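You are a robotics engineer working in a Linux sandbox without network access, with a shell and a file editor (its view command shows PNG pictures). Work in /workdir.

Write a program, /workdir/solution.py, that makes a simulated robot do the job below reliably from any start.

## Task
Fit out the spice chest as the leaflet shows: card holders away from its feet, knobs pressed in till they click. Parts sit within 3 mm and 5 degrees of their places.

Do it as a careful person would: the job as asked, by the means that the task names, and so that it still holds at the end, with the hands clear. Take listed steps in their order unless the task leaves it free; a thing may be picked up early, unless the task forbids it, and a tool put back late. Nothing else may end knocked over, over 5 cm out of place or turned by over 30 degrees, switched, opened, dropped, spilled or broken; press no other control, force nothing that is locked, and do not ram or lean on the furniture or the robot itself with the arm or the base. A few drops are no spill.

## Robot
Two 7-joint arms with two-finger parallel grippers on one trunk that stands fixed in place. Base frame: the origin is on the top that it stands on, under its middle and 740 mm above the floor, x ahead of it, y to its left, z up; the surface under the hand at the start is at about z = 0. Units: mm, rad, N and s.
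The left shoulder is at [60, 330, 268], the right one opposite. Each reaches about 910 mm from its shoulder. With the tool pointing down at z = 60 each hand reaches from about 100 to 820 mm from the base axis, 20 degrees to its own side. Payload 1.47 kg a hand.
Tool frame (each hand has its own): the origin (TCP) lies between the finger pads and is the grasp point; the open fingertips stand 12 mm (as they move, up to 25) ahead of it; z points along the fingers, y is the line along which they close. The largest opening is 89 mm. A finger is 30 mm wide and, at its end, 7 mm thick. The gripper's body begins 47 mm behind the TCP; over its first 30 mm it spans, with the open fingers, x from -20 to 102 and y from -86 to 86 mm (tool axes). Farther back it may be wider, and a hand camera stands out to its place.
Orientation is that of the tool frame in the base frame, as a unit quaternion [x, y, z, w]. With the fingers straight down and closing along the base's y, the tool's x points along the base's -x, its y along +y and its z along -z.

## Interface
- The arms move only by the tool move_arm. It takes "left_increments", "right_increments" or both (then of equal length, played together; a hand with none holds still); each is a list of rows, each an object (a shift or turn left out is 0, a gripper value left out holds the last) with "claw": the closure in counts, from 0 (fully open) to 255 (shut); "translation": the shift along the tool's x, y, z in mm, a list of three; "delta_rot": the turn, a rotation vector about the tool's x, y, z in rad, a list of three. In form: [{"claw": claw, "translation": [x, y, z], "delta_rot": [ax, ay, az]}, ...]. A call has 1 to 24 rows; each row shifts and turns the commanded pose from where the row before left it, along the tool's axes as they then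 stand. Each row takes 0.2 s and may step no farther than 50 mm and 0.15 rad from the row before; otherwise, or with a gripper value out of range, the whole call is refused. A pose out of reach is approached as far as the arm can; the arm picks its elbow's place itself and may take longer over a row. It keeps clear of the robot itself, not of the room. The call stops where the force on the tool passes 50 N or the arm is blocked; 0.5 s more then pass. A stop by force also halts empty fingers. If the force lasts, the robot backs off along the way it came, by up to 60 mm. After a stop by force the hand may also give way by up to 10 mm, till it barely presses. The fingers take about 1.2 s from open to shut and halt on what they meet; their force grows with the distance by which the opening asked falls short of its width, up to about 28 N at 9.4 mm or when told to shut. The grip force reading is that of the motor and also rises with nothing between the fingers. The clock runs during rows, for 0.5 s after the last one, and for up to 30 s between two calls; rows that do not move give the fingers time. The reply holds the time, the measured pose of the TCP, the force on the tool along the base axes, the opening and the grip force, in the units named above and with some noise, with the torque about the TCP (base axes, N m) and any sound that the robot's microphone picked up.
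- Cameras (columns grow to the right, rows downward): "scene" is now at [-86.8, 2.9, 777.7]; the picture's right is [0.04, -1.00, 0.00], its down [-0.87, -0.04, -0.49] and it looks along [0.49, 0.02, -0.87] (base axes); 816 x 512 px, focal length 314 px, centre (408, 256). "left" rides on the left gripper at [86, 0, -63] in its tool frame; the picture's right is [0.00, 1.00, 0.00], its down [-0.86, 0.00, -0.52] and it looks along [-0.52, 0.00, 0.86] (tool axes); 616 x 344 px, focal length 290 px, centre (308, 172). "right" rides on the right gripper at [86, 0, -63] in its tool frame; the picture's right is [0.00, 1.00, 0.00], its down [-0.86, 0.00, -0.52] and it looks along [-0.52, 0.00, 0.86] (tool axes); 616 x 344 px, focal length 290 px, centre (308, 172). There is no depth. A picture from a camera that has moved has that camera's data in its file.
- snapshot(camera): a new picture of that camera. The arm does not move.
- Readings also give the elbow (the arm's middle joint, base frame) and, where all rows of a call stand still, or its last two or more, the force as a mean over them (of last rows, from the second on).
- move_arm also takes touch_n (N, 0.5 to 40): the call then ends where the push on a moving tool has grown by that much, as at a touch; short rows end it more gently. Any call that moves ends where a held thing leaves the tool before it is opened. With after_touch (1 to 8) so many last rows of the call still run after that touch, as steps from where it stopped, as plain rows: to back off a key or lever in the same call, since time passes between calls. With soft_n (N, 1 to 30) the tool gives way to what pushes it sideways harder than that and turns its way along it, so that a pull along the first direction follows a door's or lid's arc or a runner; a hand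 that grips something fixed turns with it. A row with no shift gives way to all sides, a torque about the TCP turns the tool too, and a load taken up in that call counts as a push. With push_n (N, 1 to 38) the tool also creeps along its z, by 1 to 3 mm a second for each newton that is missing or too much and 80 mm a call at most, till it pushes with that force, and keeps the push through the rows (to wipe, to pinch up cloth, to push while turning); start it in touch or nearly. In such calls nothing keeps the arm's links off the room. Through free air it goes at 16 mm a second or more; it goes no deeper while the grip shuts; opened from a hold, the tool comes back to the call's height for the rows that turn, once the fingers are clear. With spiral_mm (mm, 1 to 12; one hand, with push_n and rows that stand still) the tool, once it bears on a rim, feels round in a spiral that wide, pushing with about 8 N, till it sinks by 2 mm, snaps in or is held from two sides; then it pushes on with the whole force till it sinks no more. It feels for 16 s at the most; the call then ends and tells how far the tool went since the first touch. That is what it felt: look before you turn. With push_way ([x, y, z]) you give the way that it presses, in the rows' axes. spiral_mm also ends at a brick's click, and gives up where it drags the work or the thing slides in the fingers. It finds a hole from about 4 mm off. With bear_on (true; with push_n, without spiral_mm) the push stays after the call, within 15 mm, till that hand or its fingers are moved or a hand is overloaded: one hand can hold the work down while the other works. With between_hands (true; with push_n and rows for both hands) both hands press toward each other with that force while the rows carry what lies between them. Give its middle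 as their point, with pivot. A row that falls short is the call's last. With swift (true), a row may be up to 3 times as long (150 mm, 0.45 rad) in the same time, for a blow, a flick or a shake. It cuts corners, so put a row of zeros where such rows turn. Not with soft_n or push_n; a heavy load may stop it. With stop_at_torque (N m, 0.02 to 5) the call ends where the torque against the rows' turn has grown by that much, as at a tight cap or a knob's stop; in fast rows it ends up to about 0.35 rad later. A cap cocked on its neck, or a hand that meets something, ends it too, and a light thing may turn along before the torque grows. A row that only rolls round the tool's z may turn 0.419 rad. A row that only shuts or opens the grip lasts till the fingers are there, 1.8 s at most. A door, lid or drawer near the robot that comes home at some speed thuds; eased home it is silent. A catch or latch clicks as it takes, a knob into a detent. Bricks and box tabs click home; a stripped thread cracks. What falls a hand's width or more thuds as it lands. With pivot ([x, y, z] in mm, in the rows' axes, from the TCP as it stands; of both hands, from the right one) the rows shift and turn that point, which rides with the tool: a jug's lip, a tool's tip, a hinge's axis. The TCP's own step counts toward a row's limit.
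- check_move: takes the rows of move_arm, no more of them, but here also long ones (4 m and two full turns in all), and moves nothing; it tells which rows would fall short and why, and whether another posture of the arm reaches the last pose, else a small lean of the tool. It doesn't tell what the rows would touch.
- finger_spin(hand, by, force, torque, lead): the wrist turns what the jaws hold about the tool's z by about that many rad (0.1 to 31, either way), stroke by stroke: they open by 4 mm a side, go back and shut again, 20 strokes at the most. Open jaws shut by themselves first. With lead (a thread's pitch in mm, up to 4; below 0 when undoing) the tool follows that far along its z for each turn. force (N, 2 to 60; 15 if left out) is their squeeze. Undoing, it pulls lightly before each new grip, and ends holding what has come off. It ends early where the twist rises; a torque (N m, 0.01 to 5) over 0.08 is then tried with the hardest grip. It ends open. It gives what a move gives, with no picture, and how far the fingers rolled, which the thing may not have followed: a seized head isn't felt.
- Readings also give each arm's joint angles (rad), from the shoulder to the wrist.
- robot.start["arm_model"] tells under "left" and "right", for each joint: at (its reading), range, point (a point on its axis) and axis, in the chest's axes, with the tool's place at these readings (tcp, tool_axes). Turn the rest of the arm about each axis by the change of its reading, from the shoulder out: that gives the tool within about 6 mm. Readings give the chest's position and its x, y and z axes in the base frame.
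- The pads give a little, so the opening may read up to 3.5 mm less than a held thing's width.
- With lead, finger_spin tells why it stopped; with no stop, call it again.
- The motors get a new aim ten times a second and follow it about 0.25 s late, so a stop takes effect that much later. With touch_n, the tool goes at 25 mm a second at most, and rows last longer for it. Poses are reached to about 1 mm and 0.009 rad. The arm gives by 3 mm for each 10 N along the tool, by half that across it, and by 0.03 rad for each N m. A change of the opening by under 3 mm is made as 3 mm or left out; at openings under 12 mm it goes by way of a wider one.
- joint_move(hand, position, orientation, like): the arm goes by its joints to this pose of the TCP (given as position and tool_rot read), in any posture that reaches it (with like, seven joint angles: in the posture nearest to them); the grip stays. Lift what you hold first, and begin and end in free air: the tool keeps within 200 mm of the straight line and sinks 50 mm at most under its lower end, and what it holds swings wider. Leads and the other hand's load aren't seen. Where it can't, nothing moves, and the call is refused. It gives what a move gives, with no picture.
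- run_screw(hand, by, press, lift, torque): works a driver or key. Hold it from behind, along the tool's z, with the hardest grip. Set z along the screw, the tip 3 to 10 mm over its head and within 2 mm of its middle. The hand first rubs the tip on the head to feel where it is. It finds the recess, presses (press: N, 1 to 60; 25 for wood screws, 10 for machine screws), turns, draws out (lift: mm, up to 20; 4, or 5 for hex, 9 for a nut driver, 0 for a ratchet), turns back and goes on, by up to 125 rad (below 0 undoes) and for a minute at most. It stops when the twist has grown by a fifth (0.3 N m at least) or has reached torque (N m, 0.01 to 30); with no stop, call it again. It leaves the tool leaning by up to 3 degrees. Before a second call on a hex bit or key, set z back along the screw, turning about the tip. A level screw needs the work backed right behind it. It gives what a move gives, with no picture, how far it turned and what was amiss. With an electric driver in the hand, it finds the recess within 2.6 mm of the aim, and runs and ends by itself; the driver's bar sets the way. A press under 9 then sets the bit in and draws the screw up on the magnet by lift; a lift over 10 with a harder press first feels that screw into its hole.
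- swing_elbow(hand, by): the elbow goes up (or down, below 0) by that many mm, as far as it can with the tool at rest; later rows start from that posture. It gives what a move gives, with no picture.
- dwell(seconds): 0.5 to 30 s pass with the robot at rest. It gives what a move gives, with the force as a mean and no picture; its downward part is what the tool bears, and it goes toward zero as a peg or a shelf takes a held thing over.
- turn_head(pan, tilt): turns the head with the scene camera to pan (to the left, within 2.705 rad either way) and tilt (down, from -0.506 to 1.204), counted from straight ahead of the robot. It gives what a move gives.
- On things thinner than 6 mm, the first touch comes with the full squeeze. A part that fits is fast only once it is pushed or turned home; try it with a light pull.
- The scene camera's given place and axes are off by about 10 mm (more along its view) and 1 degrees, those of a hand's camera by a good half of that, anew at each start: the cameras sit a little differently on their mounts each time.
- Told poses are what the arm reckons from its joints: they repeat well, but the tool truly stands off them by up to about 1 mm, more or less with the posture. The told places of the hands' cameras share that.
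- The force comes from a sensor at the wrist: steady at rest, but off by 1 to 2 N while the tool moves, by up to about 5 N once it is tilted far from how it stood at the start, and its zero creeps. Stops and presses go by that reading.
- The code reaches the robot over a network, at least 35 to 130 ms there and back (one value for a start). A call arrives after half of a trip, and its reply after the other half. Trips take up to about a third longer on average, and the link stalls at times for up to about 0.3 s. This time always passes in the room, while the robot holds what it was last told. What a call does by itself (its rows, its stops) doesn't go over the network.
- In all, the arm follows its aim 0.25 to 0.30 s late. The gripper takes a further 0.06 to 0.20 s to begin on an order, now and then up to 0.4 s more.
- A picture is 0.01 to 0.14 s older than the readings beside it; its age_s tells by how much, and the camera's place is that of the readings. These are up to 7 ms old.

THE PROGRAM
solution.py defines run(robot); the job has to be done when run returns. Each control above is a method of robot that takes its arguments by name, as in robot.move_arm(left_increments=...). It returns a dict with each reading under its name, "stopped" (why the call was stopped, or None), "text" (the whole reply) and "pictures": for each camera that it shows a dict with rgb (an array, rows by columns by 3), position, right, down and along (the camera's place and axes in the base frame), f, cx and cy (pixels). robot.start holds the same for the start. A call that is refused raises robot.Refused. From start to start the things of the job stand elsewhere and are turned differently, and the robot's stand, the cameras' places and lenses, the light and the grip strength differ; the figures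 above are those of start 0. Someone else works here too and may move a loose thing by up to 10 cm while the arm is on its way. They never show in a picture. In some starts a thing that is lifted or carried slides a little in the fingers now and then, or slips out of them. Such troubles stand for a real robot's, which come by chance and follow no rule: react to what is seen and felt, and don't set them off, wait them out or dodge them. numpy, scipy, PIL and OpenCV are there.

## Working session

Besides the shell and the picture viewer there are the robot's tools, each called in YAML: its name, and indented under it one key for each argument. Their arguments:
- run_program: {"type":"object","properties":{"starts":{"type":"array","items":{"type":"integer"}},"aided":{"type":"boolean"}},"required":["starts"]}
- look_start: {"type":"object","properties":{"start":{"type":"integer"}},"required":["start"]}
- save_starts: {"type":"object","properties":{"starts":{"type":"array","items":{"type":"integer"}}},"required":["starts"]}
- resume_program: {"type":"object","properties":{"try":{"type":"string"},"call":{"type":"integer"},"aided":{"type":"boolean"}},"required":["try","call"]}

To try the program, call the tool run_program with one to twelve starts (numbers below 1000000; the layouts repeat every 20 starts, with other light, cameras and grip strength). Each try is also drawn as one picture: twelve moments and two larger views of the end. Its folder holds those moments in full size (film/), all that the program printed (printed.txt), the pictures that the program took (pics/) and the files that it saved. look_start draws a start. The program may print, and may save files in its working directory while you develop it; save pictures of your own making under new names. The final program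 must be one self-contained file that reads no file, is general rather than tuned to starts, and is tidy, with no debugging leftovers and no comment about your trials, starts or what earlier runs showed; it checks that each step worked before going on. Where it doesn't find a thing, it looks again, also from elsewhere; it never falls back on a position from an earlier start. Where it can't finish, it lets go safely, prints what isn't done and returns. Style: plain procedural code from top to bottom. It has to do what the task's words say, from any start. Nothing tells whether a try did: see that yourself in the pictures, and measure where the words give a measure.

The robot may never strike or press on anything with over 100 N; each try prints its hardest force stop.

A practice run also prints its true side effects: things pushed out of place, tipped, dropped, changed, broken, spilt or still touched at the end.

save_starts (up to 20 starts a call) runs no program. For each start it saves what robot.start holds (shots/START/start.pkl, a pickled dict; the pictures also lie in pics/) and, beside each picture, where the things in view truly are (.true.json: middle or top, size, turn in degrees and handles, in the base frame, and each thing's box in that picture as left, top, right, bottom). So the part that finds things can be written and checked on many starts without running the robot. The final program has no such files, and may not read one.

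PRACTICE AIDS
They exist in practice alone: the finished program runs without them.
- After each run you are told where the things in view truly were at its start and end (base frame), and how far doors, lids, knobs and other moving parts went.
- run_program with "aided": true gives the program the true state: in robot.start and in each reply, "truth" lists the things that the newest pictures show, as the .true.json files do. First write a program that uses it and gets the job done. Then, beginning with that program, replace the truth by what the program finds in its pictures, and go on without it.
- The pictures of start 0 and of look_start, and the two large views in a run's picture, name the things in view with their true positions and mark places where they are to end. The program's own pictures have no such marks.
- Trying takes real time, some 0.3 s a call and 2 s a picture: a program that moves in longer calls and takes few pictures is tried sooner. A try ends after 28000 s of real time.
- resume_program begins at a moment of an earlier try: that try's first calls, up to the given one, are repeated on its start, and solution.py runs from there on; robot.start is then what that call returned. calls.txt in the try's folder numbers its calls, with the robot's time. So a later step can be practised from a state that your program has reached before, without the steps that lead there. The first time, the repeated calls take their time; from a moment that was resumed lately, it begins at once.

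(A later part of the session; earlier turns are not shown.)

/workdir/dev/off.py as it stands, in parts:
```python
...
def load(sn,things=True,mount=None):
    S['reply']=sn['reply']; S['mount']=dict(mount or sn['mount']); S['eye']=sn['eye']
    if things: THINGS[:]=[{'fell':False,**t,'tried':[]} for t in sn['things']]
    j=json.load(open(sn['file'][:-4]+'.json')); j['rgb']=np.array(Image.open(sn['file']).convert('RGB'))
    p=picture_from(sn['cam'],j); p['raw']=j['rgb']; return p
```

View /workdir/pics/ends047.png

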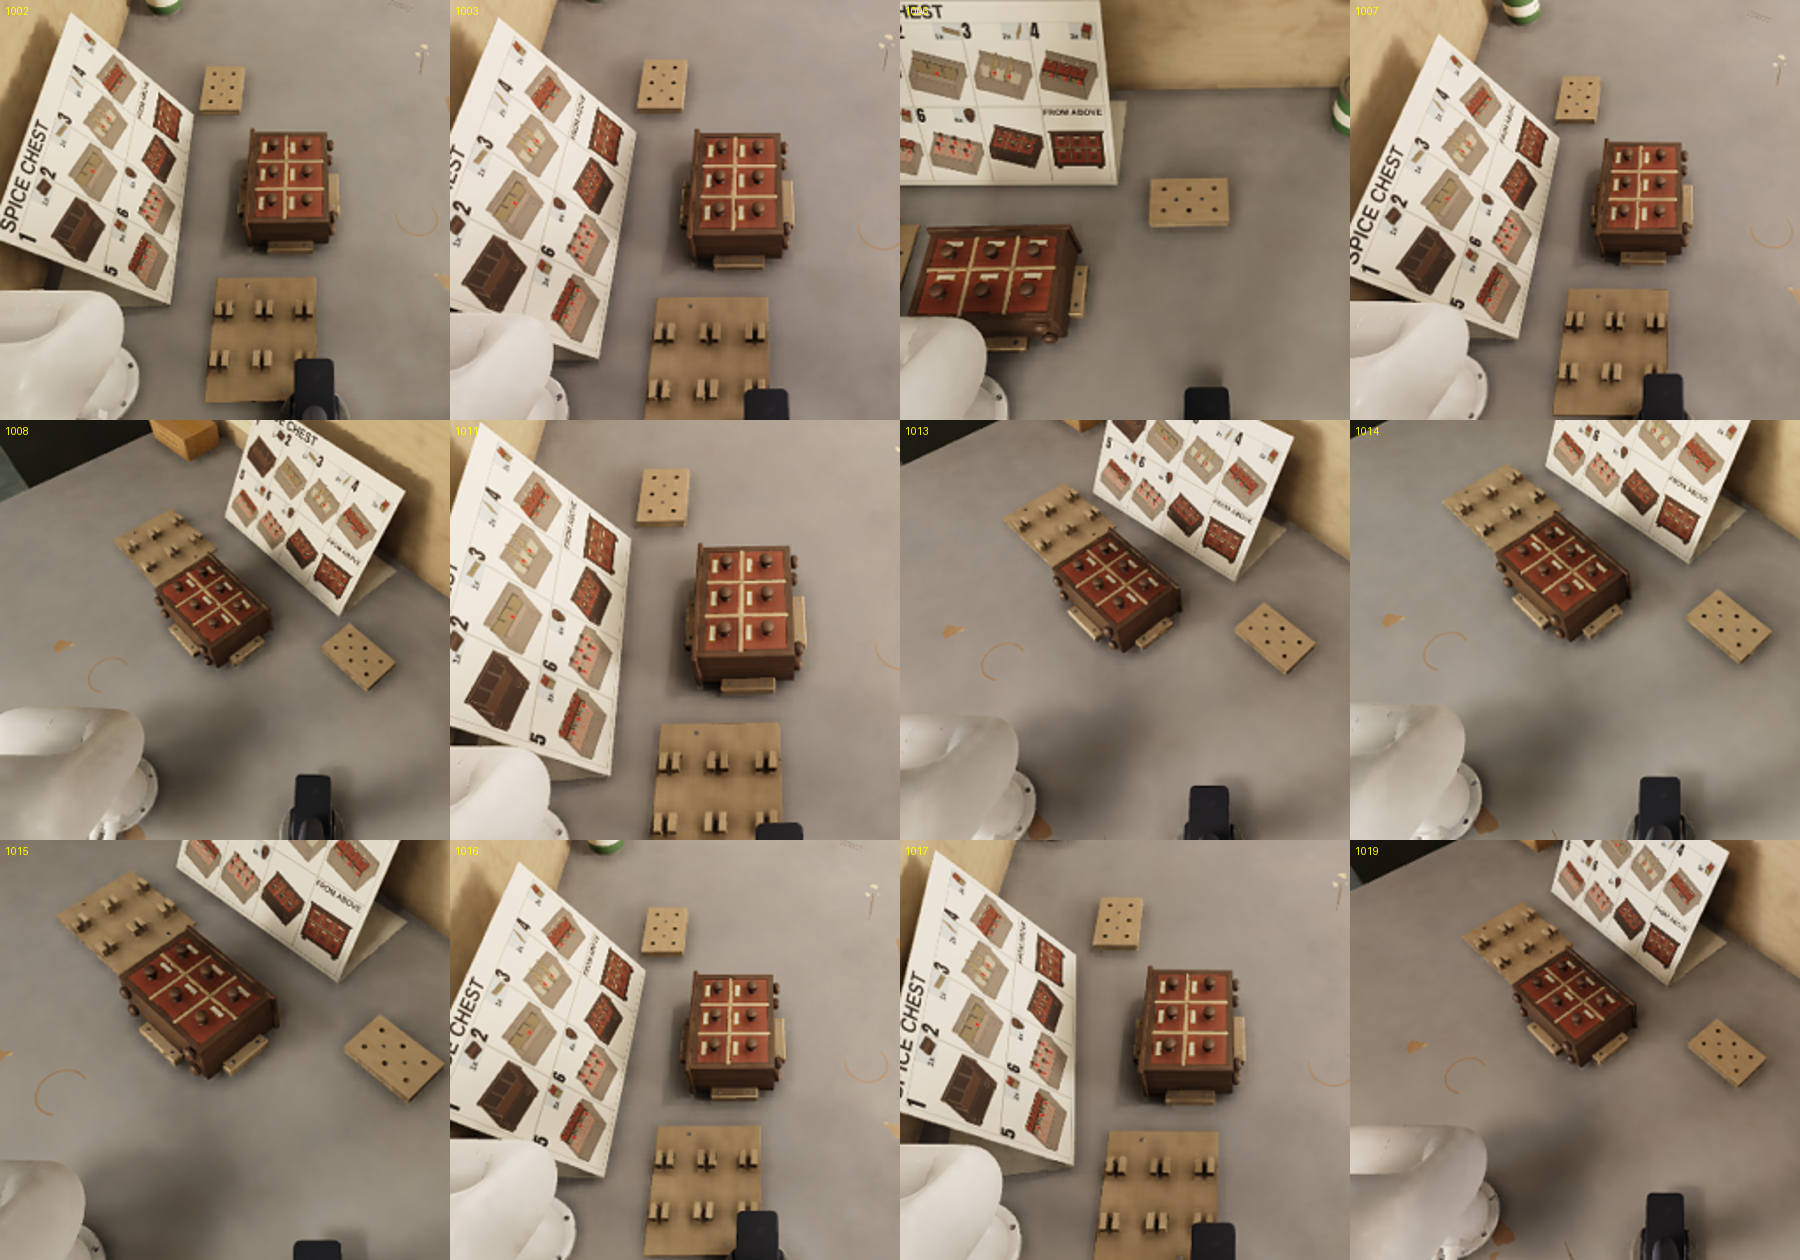

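run_program:
  starts: [2000,2001,2004,2005,2009,2010,2012,2018,2016,2006,2003,2008]

```text
start 2000: the program ran to its end; ended at 1258 s after 735 calls; force stops 0; side effects: none; picture: runs/048_start2000/film.png
truly, at the start (base frame, mm): long divider middle [714.0, 297.0, 43.0], turned -135.0 degrees; short divider middle [622.0, 389.0, 43.0], turned -135.0 degrees; short divider middle [668.0, 343.0, 43.0], turned -135.0 degrees; deep drawer middle [295.0, 290.0, 37.0], turned -136.0 degrees; deep drawer middle [195.0, 184.0, 37.0], turned -120.0 degrees; deep drawer middle [129.0, 52.0, 37.0], turned -106.0 degrees; shallow drawer middle [310.0, -199.0, 37.0], turned -149.0 degrees; shallow drawer middle [294.0, 68.0, 37.0], turned 0.0 degrees; shallow drawer middle [433.0, -13.0, 37.0], turned 65.0 degrees; turned knob middle [541.0, 90.0, 8.0], turned 148.0 degrees; turned knob middle [356.0, -253.0, 8.0], turned -22.0 degrees; turned knob middle [180.0, -125.0, 8.0], turned 42.0 degrees; turned knob middle [465.0, 59.0, 8.0], turned 165.0 degrees; turned knob middle [423.0, -172.0, 8.0], turned -123.0 degrees; turned knob middle [380.0, 33.0, 8.0], turned 55.0 degrees; spice chest middle [451.0, 185.0, 42.0], turned -135.0 degrees
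truly, at the end (base frame, mm): long divider middle [458.0, 179.0, 42.0], turned -135.0 degrees; short divider middle [473.0, 205.0, 42.0], turned -45.0 degrees; short divider middle [431.0, 163.0, 42.0], turned -45.0 degrees; deep drawer middle [392.0, 160.0, 42.0], turned -135.0 degrees; deep drawer middle [477.0, 245.0, 42.0], turned -135.0 degrees; deep drawer middle [434.0, 202.0, 42.0], turned -135.0 degrees; shallow drawer middle [476.0, 161.0, 42.0], turned -135.0 degrees; shallow drawer middle [435.0, 118.0, 42.0], turned -135.0 degrees; shallow drawer middle [519.0, 202.0, 42.0], turned -135.0 degrees; turned knob middle [516.0, 205.0, 86.0], turned -151.0 degrees; turned knob middle [431.0, 205.0, 86.0], turned 180.0 degrees; turned knob middle [473.0, 164.0, 86.0], turned 119.0 degrees; turned knob middle [432.0, 121.0, 86.0], turned 150.0 degrees; turned knob middle [389.0, 163.0, 86.0], turned 150.0 degrees; turned knob middle [474.0, 248.0, 86.0], turned -122.0 degrees
The chest is fitted out.

start 2001: the program ran to its end; ended at 1253 s after 745 calls; force stops 0; side effects: none; picture: runs/048_start2001/film.png
truly, at the start (base frame, mm): long divider middle [714.0, 297.0, 43.0], turned -135.0 degrees; short divider middle [622.0, 389.0, 43.0], turned -135.0 degrees; short divider middle [668.0, 343.0, 43.0], turned -135.0 degrees; deep drawer middle [127.0, -109.0, 37.0], turned -43.0 degrees; deep drawer middle [241.0, 14.0, 37.0], turned 21.0 degrees; deep drawer middle [237.0, -281.0, 37.0], turned -150.0 degrees; shallow drawer middle [333.0, 49.0, 37.0], turned 177.0 degrees; shallow drawer middle [305.0, -40.0, 37.0], turned -132.0 degrees; shallow drawer middle [257.0, 206.0, 37.0], turned -143.0 degrees; turned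 knob middle [466.0, -12.0, 8.0], turned 2.0 degrees; turned knob middle [403.0, -205.0, 8.0], turned -87.0 degrees; turned knob middle [388.0, -240.0, 8.0], turned 65.0 degrees; turned knob middle [283.0, -111.0, 8.0], turned 160.0 degrees; turned knob middle [473.0, 20.0, 8.0], turned -91.0 degrees; turned knob middle [308.0, -206.0, 8.0], turned -44.0 degrees; spice chest middle [451.0, 185.0, 42.0], turned -135.0 degrees
truly, at the end (base frame, mm): long divider middle [459.0, 178.0, 42.0], turned -135.0 degrees; short divider middle [474.0, 205.0, 42.0], turned -45.0 degrees; short divider middle [432.0, 163.0, 42.0], turned -45.0 degrees; deep drawer middle [392.0, 159.0, 42.0], turned -135.0 degrees; deep drawer middle [435.0, 202.0, 42.0], turned -135.0 degrees; deep drawer middle [477.0, 244.0, 42.0], turned -135.0 degrees; shallow drawer middle [435.0, 117.0, 42.0], turned -135.0 degrees; shallow drawer middle [477.0, 160.0, 42.0], turned -135.0 degrees; shallow drawer middle [519.0, 202.0, 42.0], turned -135.0 degrees; turned knob middle [516.0, 205.0, 86.0], turned 30.0 degrees; turned knob middle [474.0, 247.0, 86.0], turned 153.0 degrees; turned knob middle [432.0, 120.0, 86.0], turned 121.0 degrees; turned knob middle [389.0, 162.0, 86.0], turned 58.0 degrees; turned knob middle [474.0, 163.0, 86.0], turned 120.0 degrees; turned knob middle [432.0, 205.0, 86.0], turned 30.0 degrees
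The chest is fitted out.

start 2004: the program ran to its end; ended at 1242 s after 766 calls; force stops 0; side effects: none; picture: runs/048_start2004/film.png
truly, at the start (base frame, mm): long divider middle [714.0, 297.0, 43.0], turned -135.0 degrees; short divider middle [622.0, 389.0, 43.0], turned -135.0 degrees; short divider middle [668.0, 343.0, 43.0], turned -135.0 degrees; deep drawer middle [236.0, 37.0, 37.0], turned 92.0 degrees; deep drawer middle [407.0, -255.0, 37.0], turned 117.0 degrees; deep drawer middle [153.0, -132.0, 37.0], turned 50.0 degrees; shallow drawer middle [393.0, 5.0, 37.0], turned -113.0 degrees; shallow drawer middle [321.0, 76.0, 37.0], turned -42.0 degrees; shallow drawer middle [267.0, 261.0, 37.0], turned -58.0 degrees; turned knob middle [317.0, -251.0, 8.0], turned 27.0 degrees; turned knob middle [192.0, -19.0, 8.0], turned 52.0 degrees; turned knob middle [478.0, -145.0, 8.0], turned -121.0 degrees; turned knob middle [268.0, -179.0, 8.0], turned -29.0 degrees; turned knob middle [290.0, -126.0, 8.0], turned -57.0 degrees; turned knob middle [237.0, -63.0, 8.0], turned 121.0 degrees; spice chest middle [451.0, 185.0, 42.0], turned -135.0 degrees
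truly, at the end (base frame, mm): long divider middle [458.0, 179.0, 42.0], turned -135.0 degrees; short divider middle [474.0, 205.0, 42.0], turned -45.0 degrees; short divider middle [432.0, 163.0, 42.0], turned -45.0 degrees; deep drawer middle [477.0, 245.0, 42.0], turned -135.0 degrees; deep drawer middle [435.0, 203.0, 42.0], turned -135.0 degrees; deep drawer middle [393.0, 160.0, 42.0], turned -135.0 degrees; shallow drawer middle [435.0, 118.0, 42.0], turned -135.0 degrees; shallow drawer middle [478.0, 160.0, 42.0], turned -135.0 degrees; shallow drawer middle [519.0, 202.0, 42.0], turned -135.0 degrees; turned knob middle [517.0, 205.0, 86.0], turned 29.0 degrees; turned knob middle [475.0, 163.0, 86.0], turned 62.0 degrees; turned knob middle [390.0, 163.0, 86.0], turned 151.0 degrees; turned knob middle [432.0, 206.0, 86.0], turned 150.0 degrees; turned knob middle [432.0, 121.0, 86.0], turned 120.0 degrees; turned knob middle [474.0, 248.0, 86.0], turned 43.0 degrees
The chest is fitted out.

start 2005: the program ran to its end; ended at 1413 s after 861 calls; force stops 0; side effects: none; picture: runs/048_start2005/film.png
truly, at the start (base frame, mm): long divider middle [643.0, 297.0, 43.0], turned -135.0 degrees; short divider middle [552.0, 389.0, 43.0], turned -135.0 degrees; short divider middle [598.0, 343.0, 43.0], turned -135.0 degrees; deep drawer middle [140.0, 142.0, 37.0], turned 108.0 degrees; deep drawer middle [137.0, -33.0, 37.0], turned 131.0 degrees; deep drawer middle [278.0, -3.0, 37.0], turned 146.0 degrees; shallow drawer middle [174.0, -109.0, 37.0], turned 142.0 degrees; shallow drawer middle [80.0, -227.0, 37.0], turned 150.0 degrees; shallow drawer middle [380.0, -241.0, 37.0], turned -132.0 degrees; turned knob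 middle [213.0, -161.0, 8.0], turned 170.0 degrees; turned knob middle [404.0, -139.0, 8.0], turned -104.0 degrees; turned knob middle [206.0, 73.0, 8.0], turned 72.0 degrees; turned knob middle [354.0, -149.0, 8.0], turned 12.0 degrees; turned knob middle [62.0, -130.0, 8.0], turned 112.0 degrees; turned knob middle [358.0, 14.0, 8.0], turned -9.0 degrees; spice chest middle [380.0, 185.0, 42.0], turned -135.0 degrees
truly, at the end (base frame, mm): long divider middle [388.0, 178.0, 42.0], turned -135.0 degrees; short divider middle [403.0, 205.0, 42.0], turned -45.0 degrees; short divider middle [361.0, 163.0, 42.0], turned -45.0 degrees; deep drawer middle [322.0, 160.0, 42.0], turned -135.0 degrees; deep drawer middle [364.0, 202.0, 42.0], turned -135.0 degrees; deep drawer middle [406.0, 244.0, 42.0], turned -135.0 degrees; shallow drawer middle [406.0, 160.0, 42.0], turned -135.0 degrees; shallow drawer middle [363.0, 118.0, 42.0], turned -135.0 degrees; shallow drawer middle [449.0, 202.0, 42.0], turned -135.0 degrees; turned knob middle [361.0, 121.0, 86.0], turned -179.0 degrees; turned knob middle [361.0, 205.0, 86.0], turned -180.0 degrees; turned knob middle [446.0, 205.0, 86.0], turned 94.0 degrees; turned knob middle [319.0, 163.0, 86.0], turned -121.0 degrees; turned knob middle [403.0, 163.0, 86.0], turned 149.0 degrees; turned knob middle [403.0, 247.0, 86.0], turned -179.0 degrees
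Trying again: the knob has slid too far in the fingers.
The chest is fitted out.

start 2009: the program ran to its end; ended at 1800 s after 906 calls; force stops 0; side effects: none; picture: runs/048_start2009/film.png
truly, at the start (base frame, mm): long divider middle [643.0, 297.0, 43.0], turned -135.0 degrees; short divider middle [551.0, 389.0, 43.0], turned -135.0 degrees; short divider middle [597.0, 343.0, 43.0], turned -135.0 degrees; deep drawer middle [209.0, 236.0, 37.0], turned -77.0 degrees; deep drawer middle [182.0, 116.0, 37.0], turned 5.0 degrees; deep drawer middle [110.0, -206.0, 37.0], turned -45.0 degrees; shallow drawer middle [498.0, 122.0, 37.0], turned -31.0 degrees; shallow drawer middle [120.0, -2.0, 37.0], turned 17.0 degrees; shallow drawer middle [407.0, -293.0, 37.0], turned 156.0 degrees; turned knob middle [292.0, 0.0, 8.0], turned -136.0 degrees; turned knob middle [331.0, 52.0, 8.0], turned 176.0 degrees; turned knob middle [84.0, -101.0, 8.0], turned -164.0 degrees; turned knob middle [172.0, -45.0, 8.0], turned -16.0 degrees; turned knob middle [338.0, -170.0, 8.0], turned -172.0 degrees; turned knob middle [447.0, 80.0, 8.0], turned 37.0 degrees; leaflet middle [629.0, 21.0, 133.0], turned -136.0 degrees
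truly, at the end (base frame, mm): long divider middle [388.0, 178.0, 42.0], turned -135.0 degrees; short divider middle [403.0, 205.0, 42.0], turned -45.0 degrees; short divider middle [361.0, 163.0, 42.0], turned -45.0 degrees; deep drawer middle [406.0, 244.0, 42.0], turned -135.0 degrees; deep drawer middle [322.0, 160.0, 42.0], turned -135.0 degrees; deep drawer middle [364.0, 202.0, 42.0], turned -135.0 degrees; shallow drawer middle [364.0, 117.0, 42.0], turned -135.0 degrees; shallow drawer middle [406.0, 160.0, 42.0], turned -135.0 degrees; shallow drawer middle [448.0, 203.0, 42.0], turned -135.0 degrees; turned knob middle [361.0, 205.0, 86.0], turned -157.0 degrees; turned knob middle [319.0, 163.0, 86.0], turned -151.0 degrees; turned knob middle [403.0, 247.0, 86.0], turned 59.0 degrees; turned knob middle [403.0, 163.0, 86.0], turned 119.0 degrees; turned knob middle [446.0, 205.0, 86.0], turned 61.0 degrees; turned knob middle [402.0, 74.0, 9.0], turned -31.0 degrees
Trying again: the shallow drawer slipped out of the fingers.
Trying again: the fingers did not get hold of the shallow drawer.
Trying again: the fingers did not get hold of the shallow drawer.
Stopped, because no knob could be brought into its place. Not fitted: knob.

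start 2010: the program ran to its end; ended at 1640 s after 859 calls; force stops 0; side effects: none; picture: runs/048_start2010/film.png
truly, at the start (base frame, mm): long divider middle [135.0, 145.0, 43.0], turned 0.0 degrees; short divider middle [135.0, 15.0, 43.0], turned 0.0 degrees; short divider middle [135.0, 80.0, 43.0], turned 0.0 degrees; deep drawer middle [497.0, -134.0, 37.0], turned 77.0 degrees; deep drawer middle [689.0, -83.0, 37.0], turned -22.0 degrees; deep drawer middle [791.0, -50.0, 37.0], turned -18.0 degrees; shallow drawer middle [765.0, 320.0, 37.0], turned 17.0 degrees; shallow drawer middle [725.0, 102.0, 37.0], turned -107.0 degrees; shallow drawer middle [815.0, 96.0, 37.0], turned -87.0 degrees; turned knob middle [668.0, 113.0, 8.0], turned 142.0 degrees; turned knob middle [672.0, 256.0, 8.0], turned 57.0 degrees; turned knob middle [356.0, 153.0, 8.0], turned 175.0 degrees; turned knob middle [614.0, 5.0, 8.0], turned 18.0 degrees; turned knob middle [589.0, 155.0, 8.0], turned 104.0 degrees; leaflet middle [360.0, 316.0, 133.0], turned 0.0 degrees; spice chest middle [400.0, 38.0, 42.0], turned 0.0 degrees
truly, at the end (base frame, mm): long divider middle [401.0, 48.0, 42.0], turned 0.0 degrees; short divider middle [371.0, 40.0, 42.0], turned 90.0 degrees; short divider middle [431.0, 40.0, 42.0], turned 90.0 degrees; deep drawer middle [341.0, 14.0, 42.0], turned 0.0 degrees; deep drawer middle [401.0, 14.0, 42.0], turned 0.0 degrees; deep drawer middle [460.0, 14.0, 42.0], turned 0.0 degrees; shallow drawer middle [401.0, 74.0, 42.0], turned 0.0 degrees; shallow drawer middle [341.0, 74.0, 42.0], turned 0.0 degrees; shallow drawer middle [461.0, 74.0, 42.0], turned 0.0 degrees; turned knob middle [401.0, 10.0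, 86.0], turned 163.0 degrees; turned knob middle [461.0, 70.0, 86.0], turned -75.0 degrees; turned knob middle [401.0, 70.0, 86.0], turned -164.0 degrees; turned knob middle [341.0, 10.0, 86.0], turned 164.0 degrees; turned knob middle [341.0, 70.0, 86.0], turned -136.0 degrees; turned knob middle [460.0, 10.0, 86.0], turned 172.0 degrees
The chest is fitted out.

start 2012: the program ran to its end; ended at 1098 s after 680 calls; force stops 0; side effects: none; picture: runs/048_start2012/film.png
truly, at the start (base frame, mm): long divider middle [714.0, 297.0, 43.0], turned -135.0 degrees; short divider middle [622.0, 389.0, 43.0], turned -135.0 degrees; short divider middle [668.0, 343.0, 43.0], turned -135.0 degrees; deep drawer middle [302.0, 99.0, 37.0], turned -127.0 degrees; deep drawer middle [502.0, 43.0, 37.0], turned -145.0 degrees; deep drawer middle [390.0, -224.0, 37.0], turned -61.0 degrees; shallow drawer middle [268.0, 287.0, 37.0], turned -170.0 degrees; shallow drawer middle [101.0, -98.0, 37.0], turned -21.0 degrees; shallow drawer middle [313.0, -20.0, 37.0], turned -131.0 degrees; turned knob middle [424.0, 34.0, 8.0], turned 53.0 degrees; turned knob middle [299.0, -200.0, 8.0], turned 166.0 degrees; turned knob middle [189.0, 55.0, 8.0], turned 127.0 degrees; turned knob middle [177.0, -20.0, 8.0], turned -98.0 degrees; turned knob middle [360.0, 39.0, 8.0], turned -101.0 degrees; turned knob middle [233.0, 117.0, 8.0], turned 10.0 degrees; leaflet middle [675.0, 1.0, 133.0], turned -135.0 degrees
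truly, at the end (base frame, mm): long divider middle [458.0, 178.0, 42.0], turned -135.0 degrees; short divider middle [474.0, 206.0, 42.0], turned -45.0 degrees; short divider middle [431.0, 163.0, 42.0], turned -45.0 degrees; deep drawer middle [477.0, 245.0, 42.0], turned -135.0 degrees; deep drawer middle [434.0, 202.0, 42.0], turned -135.0 degrees; deep drawer middle [392.0, 160.0, 42.0], turned -135.0 degrees; shallow drawer middle [519.0, 202.0, 42.0], turned -135.0 degrees; shallow drawer middle [477.0, 160.0, 42.0], turned -135.0 degrees; shallow drawer middle [434.0, 118.0, 42.0], turned -135.0 degrees; turned knob middle [474.0, 248.0, 86.0], turned 150.0 degrees; turned knob middle [474.0, 163.0, 86.0], turned 149.0 degrees; turned knob middle [516.0, 205.0, 86.0], turned 149.0 degrees; turned knob middle [389.0, 163.0, 86.0], turned 88.0 degrees; turned knob middle [431.0, 120.0, 86.0], turned 121.0 degrees; turned knob middle [431.0, 205.0, 86.0], turned 31.0 degrees
Trying again: the fingers did not get hold of the knob.
The chest is fitted out.

start 2018: the program ran to its end; ended at 2874 s after 1402 calls; force stops 0; side effects: none; picture: runs/048_start2018/film.png
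truly, at the start (base frame, mm): long divider middle [714.0, 297.0, 43.0], turned -135.0 degrees; short divider middle [622.0, 389.0, 43.0], turned -135.0 degrees; short divider middle [668.0, 343.0, 43.0], turned -135.0 degrees; deep drawer middle [199.0, 43.0, 37.0], turned -144.0 degrees; deep drawer middle [321.0, 68.0, 37.0], turned 161.0 degrees; deep drawer middle [154.0, -32.0, 37.0], turned -123.0 degrees; shallow drawer middle [305.0, -37.0, 37.0], turned -59.0 degrees; shallow drawer middle [434.0, -224.0, 37.0], turned -31.0 degrees; shallow drawer middle [243.0, -102.0, 37.0], turned -51.0 degrees; turned knob middle [300.0, -247.0, 8.0], turned -136.0 degrees; turned knob middle [250.0, 109.0, 8.0], turned -101.0 degrees; turned knob middle [280.0, 167.0, 8.0], turned -145.0 degrees; turned knob middle [591.0, 169.0, 8.0], turned 5.0 degrees; turned knob middle [556.0, 117.0, 8.0], turned 149.0 degrees; turned knob middle [142.0, -148.0, 8.0], turned -156.0 degrees; spice chest middle [451.0, 185.0, 42.0], turned -135.0 degrees
truly, at the end (base frame, mm): long divider middle [457.0, 178.0, 42.0], turned -135.0 degrees; short divider middle [473.0, 205.0, 42.0], turned -45.0 degrees; short divider middle [430.0, 163.0, 42.0], turned -45.0 degrees; deep drawer middle [433.0, 202.0, 42.0], turned -135.0 degrees; deep drawer middle [475.0, 245.0, 42.0], turned -135.0 degrees; deep drawer middle [391.0, 160.0, 42.0], turned -135.0 degrees; shallow drawer middle [518.0, 202.0, 42.0], turned -135.0 degrees; shallow drawer middle [475.0, 160.0, 42.0], turned -135.0 degrees; shallow drawer middle [433.0, 118.0, 42.0], turned -135.0 degrees; turned knob middle [388.0, 162.0, 86.0], turned 163.0 degrees; turned knob middle [515.0, 205.0, 86.0], turned 150.0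 degrees; turned knob middle [473.0, 163.0, 86.0], turned 150.0 degrees; turned knob middle [431.0, 120.0, 86.0], turned 120.0 degrees; turned knob middle [472.0, 247.0, 86.0], turned 30.0 degrees; turned knob middle [430.0, 205.0, 86.0], turned 58.0 degrees
Trying again: the short divider slipped out of the fingers.
Trying again: the knob slipped out of the fingers.
Trying again: the knob slipped out of the fingers.
Trying again: the knob slipped out of the fingers.
The chest is fitted out.

start 2016: the program ran to its end; ended at 1301 s after 789 calls; force stops 0; side effects: none; picture: runs/048_start2016/film.png
truly, at the start (base frame, mm): long divider middle [135.0, 145.0, 43.0], turned 0.0 degrees; short divider middle [135.0, 15.0, 43.0], turned 0.0 degrees; short divider middle [135.0, 80.0, 43.0], turned 0.0 degrees; deep drawer middle [533.0, -157.0, 37.0], turned 61.0 degrees; deep drawer middle [841.0, 229.0, 37.0], turned 105.0 degrees; deep drawer middle [680.0, -72.0, 37.0], turned 161.0 degrees; shallow drawer middle [538.0, 169.0, 37.0], turned -12.0 degrees; shallow drawer middle [650.0, 59.0, 37.0], turned -163.0 degrees; shallow drawer middle [563.0, 34.0, 37.0], turned 16.0 degrees; turned knob middle [644.0, 279.0, 8.0], turned 136.0 degrees; turned knob middle [777.0, 20.0, 8.0], turned 117.0 degrees; turned knob middle [859.0, 104.0, 8.0], turned 61.0 degrees; turned knob middle [302.0, 180.0, 8.0], turned 55.0 degrees; turned knob middle [437.0, 153.0, 8.0], turned -4.0 degrees; turned knob middle [580.0, 99.0, 8.0], turned 89.0 degrees; leaflet middle [363.0, 328.0, 133.0], turned -2.0 degrees
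truly, at the end (base frame, mm): long divider middle [400.0, 48.0, 42.0], turned 0.0 degrees; short divider middle [370.0, 40.0, 42.0], turned 90.0 degrees; short divider middle [430.0, 40.0, 42.0], turned 90.0 degrees; deep drawer middle [399.0, 14.0, 42.0], turned 0.0 degrees; deep drawer middle [460.0, 14.0, 42.0], turned 0.0 degrees; deep drawer middle [340.0, 14.0, 42.0], turned 0.0 degrees; shallow drawer middle [340.0, 74.0, 42.0], turned 0.0 degrees; shallow drawer middle [399.0, 74.0, 42.0], turned 0.0 degrees; shallow drawer middle [460.0, 74.0, 42.0], turned 0.0 degrees; turned knob middle [340.0, 10.0, 86.0], turned -163.0 degrees; turned knob middle [399.0, 70.0, 86.0], turned -165.0 degrees; turned knob middle [340.0, 70.0, 86.0], turned 165.0 degrees; turned knob middle [399.0, 10.0, 86.0], turned -164.0 degrees; turned knob middle [460.0, 10.0, 86.0], turned -74.0 degrees; turned knob middle [460.0, 70.0, 86.0], turned -103.0 degrees
The chest is fitted out.

start 2006: the program ran to its end; ended at 1488 s after 882 calls; force stops 0; side effects: none; picture: runs/048_start2006/film.png
truly, at the start (base frame, mm): long divider middle [345.0, 565.0, 43.0], turned -90.0 degrees; short divider middle [280.0, 565.0, 43.0], turned -90.0 degrees; deep drawer middle [289.0, 107.0, 37.0], turned -88.0 degrees; deep drawer middle [92.0, 107.0, 37.0], turned -68.0 degrees; deep drawer middle [144.0, -179.0, 37.0], turned -131.0 degrees; shallow drawer middle [388.0, 357.0, 37.0], turned 94.0 degrees; shallow drawer middle [218.0, 25.0, 37.0], turned -73.0 degrees; shallow drawer middle [420.0, -162.0, 37.0], turned -132.0 degrees; turned knob middle [416.0, -17.0, 25.0], turned -74.0 degrees; turned knob middle [113.0, 200.0, 8.0], turned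 115.0 degrees; turned knob middle [386.0, 106.0, 8.0], turned 148.0 degrees; turned knob middle [436.0, -81.0, 8.0], turned -67.0 degrees; turned knob middle [505.0, 52.0, 8.0], turned -22.0 degrees; turned knob middle [355.0, 168.0, 8.0], turned 64.0 degrees; leaflet middle [537.0, 357.0, 133.0], turned -91.0 degrees; spice chest middle [238.0, 300.0, 42.0], turned -90.0 degrees
truly, at the end (base frame, mm): long divider middle [247.0, 300.0, 42.0], turned 90.0 degrees; short divider middle [239.0, 330.0, 42.0], turned 0.0 degrees; short divider middle [239.0, 271.0, 42.0], turned 0.0 degrees; deep drawer middle [213.0, 361.0, 42.0], turned -90.0 degrees; deep drawer middle [214.0, 241.0, 42.0], turned -90.0 degrees; deep drawer middle [213.0, 301.0, 42.0], turned -90.0 degrees; shallow drawer middle [274.0, 300.0, 42.0], turned -90.0 degrees; shallow drawer middle [273.0, 241.0, 42.0], turned -90.0 degrees; shallow drawer middle [274.0, 360.0, 42.0], turned -90.0 degrees; turned knob middle [269.0, 241.0, 86.0], turned -43.0 degrees; turned knob middle [209.0, 301.0, 86.0], turned -45.0 degrees; turned knob middle [210.0, 241.0, 86.0], turned 15.0 degrees; turned knob middle [270.0, 360.0, 86.0], turned -15.0 degrees; turned knob middle [209.0, 361.0, 86.0], turned 16.0 degrees; turned knob middle [270.0, 300.0, 86.0], turned -76.0 degrees
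Trying again: the shallow drawer is no longer where it was.
Trying again: the knob is no longer where it was.
The chest is fitted out.

start 2003: the program ran to its end; ended at 1332 s after 776 calls; force stops 0; side effects: none; picture: runs/048_start2003/film.png
truly, at the start (base frame, mm): long divider middle [135.0, 145.0, 43.0], turned 0.0 degrees; short divider middle [135.0, 15.0, 43.0], turned 0.0 degrees; short divider middle [135.0, 80.0, 43.0], turned 0.0 degrees; deep drawer middle [623.0, 25.0, 37.0], turned 72.0 degrees; deep drawer middle [725.0, 10.0, 37.0], turned -173.0 degrees; deep drawer middle [878.0, 169.0, 37.0], turned 72.0 degrees; shallow drawer middle [299.0, 157.0, 37.0], turned -4.0 degrees; shallow drawer middle [791.0, 218.0, 37.0], turned -94.0 degrees; shallow drawer middle [710.0, 90.0, 37.0], turned -4.0 degrees; turned knob middle [609.0, -76.0, 8.0], turned -45.0 degrees; turned knob middle [769.0, 279.0, 8.0], turned -19.0 degrees; turned knob middle [857.0, 58.0, 8.0], turned 54.0 degrees; turned knob middle [579.0, 122.0, 8.0], turned 62.0 degrees; turned knob middle [708.0, -50.0, 8.0], turned 36.0 degrees; turned knob middle [638.0, -40.0, 8.0], turned 173.0 degrees; leaflet middle [352.0, 333.0, 133.0], turned -1.0 degrees
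truly, at the end (base frame, mm): long divider middle [400.0, 48.0, 42.0], turned 0.0 degrees; short divider middle [370.0, 40.0, 42.0], turned 90.0 degrees; short divider middle [430.0, 40.0, 42.0], turned 90.0 degrees; deep drawer middle [399.0, 14.0, 42.0], turned 0.0 degrees; deep drawer middle [459.0, 14.0, 42.0], turned 0.0 degrees; deep drawer middle [340.0, 14.0, 42.0], turned 0.0 degrees; shallow drawer middle [339.0, 74.0, 42.0], turned 0.0 degrees; shallow drawer middle [399.0, 74.0, 42.0], turned 0.0 degrees; shallow drawer middle [459.0, 74.0, 42.0], turned 0.0 degrees; turned knob middle [459.0, 10.0, 86.0], turned -135.0 degrees; turned knob middle [340.0, 10.0, 86.0], turned -135.0 degrees; turned knob middle [459.0, 70.0, 86.0], turned -106.0 degrees; turned knob middle [399.0, 70.0, 86.0], turned -134.0 degrees; turned knob middle [399.0, 10.0, 86.0], turned -164.0 degrees; turned knob middle [339.0, 70.0, 86.0], turned -164.0 degrees
Trying again: out of reach.
The chest is fitted out.

start 2008: the program ran to its end; ended at 1531 s after 931 calls; force stops 0; side effects: none; picture: runs/048_start2008/film.png
truly, at the start (base frame, mm): long divider middle [679.0, 332.0, 43.0], turned -135.0 degrees; short divider middle [587.0, 424.0, 43.0], turned -135.0 degrees; short divider middle [633.0, 378.0, 43.0], turned -135.0 degrees; deep drawer middle [208.0, 240.0, 37.0], turned 85.0 degrees; deep drawer middle [188.0, 30.0, 37.0], turned -27.0 degrees; deep drawer middle [108.0, -135.0, 37.0], turned -150.0 degrees; shallow drawer middle [466.0, 43.0, 37.0], turned 47.0 degrees; shallow drawer middle [295.0, 55.0, 37.0], turned 71.0 degrees; shallow drawer middle [125.0, 95.0, 37.0], turned 146.0 degrees; turned knob middle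 [367.0, -162.0, 8.0], turned -87.0 degrees; turned knob middle [236.0, -75.0, 8.0], turned -85.0 degrees; turned knob middle [419.0, -162.0, 9.0], turned 71.0 degrees; turned knob middle [386.0, -199.0, 8.0], turned -137.0 degrees; turned knob middle [334.0, -219.0, 8.0], turned -156.0 degrees; turned knob middle [261.0, -191.0, 8.0], turned -105.0 degrees; spice chest middle [416.0, 221.0, 42.0], turned -135.0 degrees
truly, at the end (base frame, mm): long divider middle [423.0, 214.0, 42.0], turned -135.0 degrees; short divider middle [439.0, 241.0, 42.0], turned -45.0 degrees; short divider middle [396.0, 198.0, 42.0], turned -45.0 degrees; deep drawer middle [441.0, 281.0, 42.0], turned -135.0 degrees; deep drawer middle [399.0, 237.0, 42.0], turned -135.0 degrees; deep drawer middle [357.0, 195.0, 42.0], turned -135.0 degrees; shallow drawer middle [484.0, 238.0, 42.0], turned -135.0 degrees; shallow drawer middle [399.0, 153.0, 42.0], turned -135.0 degrees; shallow drawer middle [442.0, 195.0, 42.0], turned -135.0 degrees; turned knob middle [396.0, 240.0, 86.0], turned 152.0 degrees; turned knob middle [397.0, 156.0, 86.0], turned 150.0 degrees; turned knob middle [481.0, 241.0, 86.0], turned 60.0 degrees; turned knob middle [355.0, 198.0, 86.0], turned 61.0 degrees; turned knob middle [439.0, 284.0, 86.0], turned 61.0 degrees; turned knob middle [439.0, 198.0, 86.0], turned 149.0 degrees
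Trying again: the deep drawer is no longer where it was.
Trying again: the deep drawer is no longer where it was.
Trying again: the knob has slid too far in the fingers.
The chest is fitted out.
```

```bash
cd /workdir; cp /tmp/final_047.py dev/final_047.py; python3 - <<'E'
import glob,json,numpy as np
np.set_printoptions(precision=0,suppress=True)
fs=sorted(glob.glob('runs/048_start2009/pics/*.png'),key=lambda f:int(f.split('/')[-1].split('_')[0]))
print(len(fs))
for i,f in enumerate(fs):
    if i<len(fs)-48: continue
    j=json.load(open(f[:-4]+'.json')); p=np.array(j['position']); a=np.array(j['along']); 
    d=np.array([402,74,9])-p; c=np.array([j['right'],j['down'],j['along']])@d
    print(i,f.split('/')[-1],p,'looks at',(p-a*(p[2]-10)/a[2])[:2],'knob px',c[:2]/c[2]*j['f']+[j['cx'],j['cy']],round(c[2]))
E
```

```text
138
90 644_right.png [271.  37. 135.] looks at [206.  -1.] knob px [  552. -1127.] 40
91 649_right.png [183.   8. 185.] looks at [164.  19.] knob px [619. 507.] 155
92 659_right.png [315. 252. 136.] looks at [547.  19.] knob px [224. 104.] 221
93 668_right.png [403. 249. 245.] looks at [404. 108.] knob px [306. 200.] 292
94 681_scene.png [-82.  -0. 782.] looks at [415.  -0.] knob px [381. 260.] 912
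95 684_left.png [  73. -120.  151.] looks at [  97. -105.] knob px [312. 646.] 212
96 688_left.png [ 74. -93. 185.] looks at [ 56. -82.] knob px [919. 568.] 151
97 698_left.png [492. 336. 136.] looks at [261. 103.] knob px [434. 141.] 278
98 706_left.png [479. 291. 245.] looks at [356. 220.] knob px [457. 200.] 292
99 719_scene.png [-82.  -0. 782.] looks at [415.  -0.] knob px [381. 260.] 912
100 723_left.png [ 384. -236.  134.] looks at [ 347. -170.] knob px [105. 359.] 242
101 725_left.png [ 376. -115.  135.] looks at [ 338. -181.] knob px [ -967. -3621.] 17
102 729_left.png [ 410. -232.  141.] looks at [ 350. -181.] knob px [  6. 315.] 219
103 748_scene.png [-82.  -0. 782.] looks at [415.  -0.] knob px [381. 260.] 912
104 752_left.png [ 462. -232.  135.] looks at [ 397. -193.] knob px [ -7. 321.] 215
105 758_right.png [ 404. -120.  136.] looks at [ 403. -195.] knob px [  258. -6998.] 9
106 766_left.png [ 420. -200.  184.] looks at [ 441. -200.] knob px [-150.  239.] 173
107 777_left.png [535. 294. 135.] looks at [303.  63.] knob px [373. 142.] 278
108 791_left.png [521. 248. 245.] looks at [398. 178.] knob px [397. 212.] 300
109 803_scene.png [-82.  -0. 782.] looks at [415.  -0.] knob px [381. 260.] 912
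110 807_left.png [353.  62. 150.] looks at [330.  48.] knob px [340.   6.] 130
111 809_left.png [332.  70. 151.] looks at [332.  42.] knob px [456. 106.] 139
112 813_left.png [380. 114. 139.] looks at [332.  53.] knob px [410.  49.] 121
113 833_scene.png [-82.  -0. 782.] looks at [415.  -0.] knob px [381. 260.] 912
114 837_left.png [ 461. -231.  134.] looks at [ 397. -193.] knob px [-10. 321.] 214
115 843_right.png [ 404. -119.  135.] looks at [ 404. -194.] knob px [  262. -7401.] 9
116 848_right.png [ 409. -218.  184.] looks at [ 420. -236.] knob px [ 24. 724.] 144
117 858_right.png [197. 132. 135.] looks at [518. 217.] knob px [162. 101.] 216
118 866_right.png [318. 250. 245.] looks at [318. 108.] knob px [391. 200.] 293
119 880_scene.png [-82.  -0. 782.] looks at [415.  -0.] knob px [381. 260.] 912
120 883_left.png [444. 244. 134.] looks at [481. 309.] knob px [ -415. -2906.] 20
121 887_scene.png [-82.  -0. 782.] looks at [415.  -0.] knob px [381. 260.] 912
122 890_right.png [483.  71. 283.] looks at [430.  72.] knob px [306. 200.] 284
123 892_right.png [553. 250. 283.] looks at [506. 223.] knob px [380. 322.] 311
124 897_left.png [388.  92. 151.] looks at [401.  68.] knob px [315. 162.] 143
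125 900_left.png [395. -81. 278.] looks at [ 368. -126.] knob px [221. -57.] 237
126 903_left.png [398. 361. 279.] looks at [425. 316.] knob px [178. 353.] 312
127 907_right.png [325. 103. 282.] looks at [351.  56.] knob px [363. 182.] 280
128 912_left.png [819. 207. 279.] looks at [774. 233.] knob px [600. 387.] 322
129 917_right.png [172. 243. 286.] looks at [151. 281.] knob px [449. 548.] 233
130 919_right.png [110. -16. 286.] looks at [74.  8.] knob px [572. 467.] 244
131 925_left.png [ 338. -294.  247.] looks at [ 194. -294.] knob px [-321. -133.] 170
132 930_right.png [224. 203. 283.] looks at [251. 157.] knob px [393. 308.] 307
133 935_left.png [859. 396. 187.] looks at [917. 201.] knob px [-31. 682.] 251
134 938_left.png [178. 495. 279.] looks at [232. 495.] knob px [-88. 330.] 308
135 944_right.png [ 474. -232.  283.] looks at [ 426. -205.] knob px [ 92. 319.] 310
136 950_left.png [ 38. 453. 278.] looks at [ 74. 432.] knob px [ 432. -213.] 344
137 955_right.png [ 345. -358.  282.] looks at [ 345. -304.] knob px [262. 477.] 352
```

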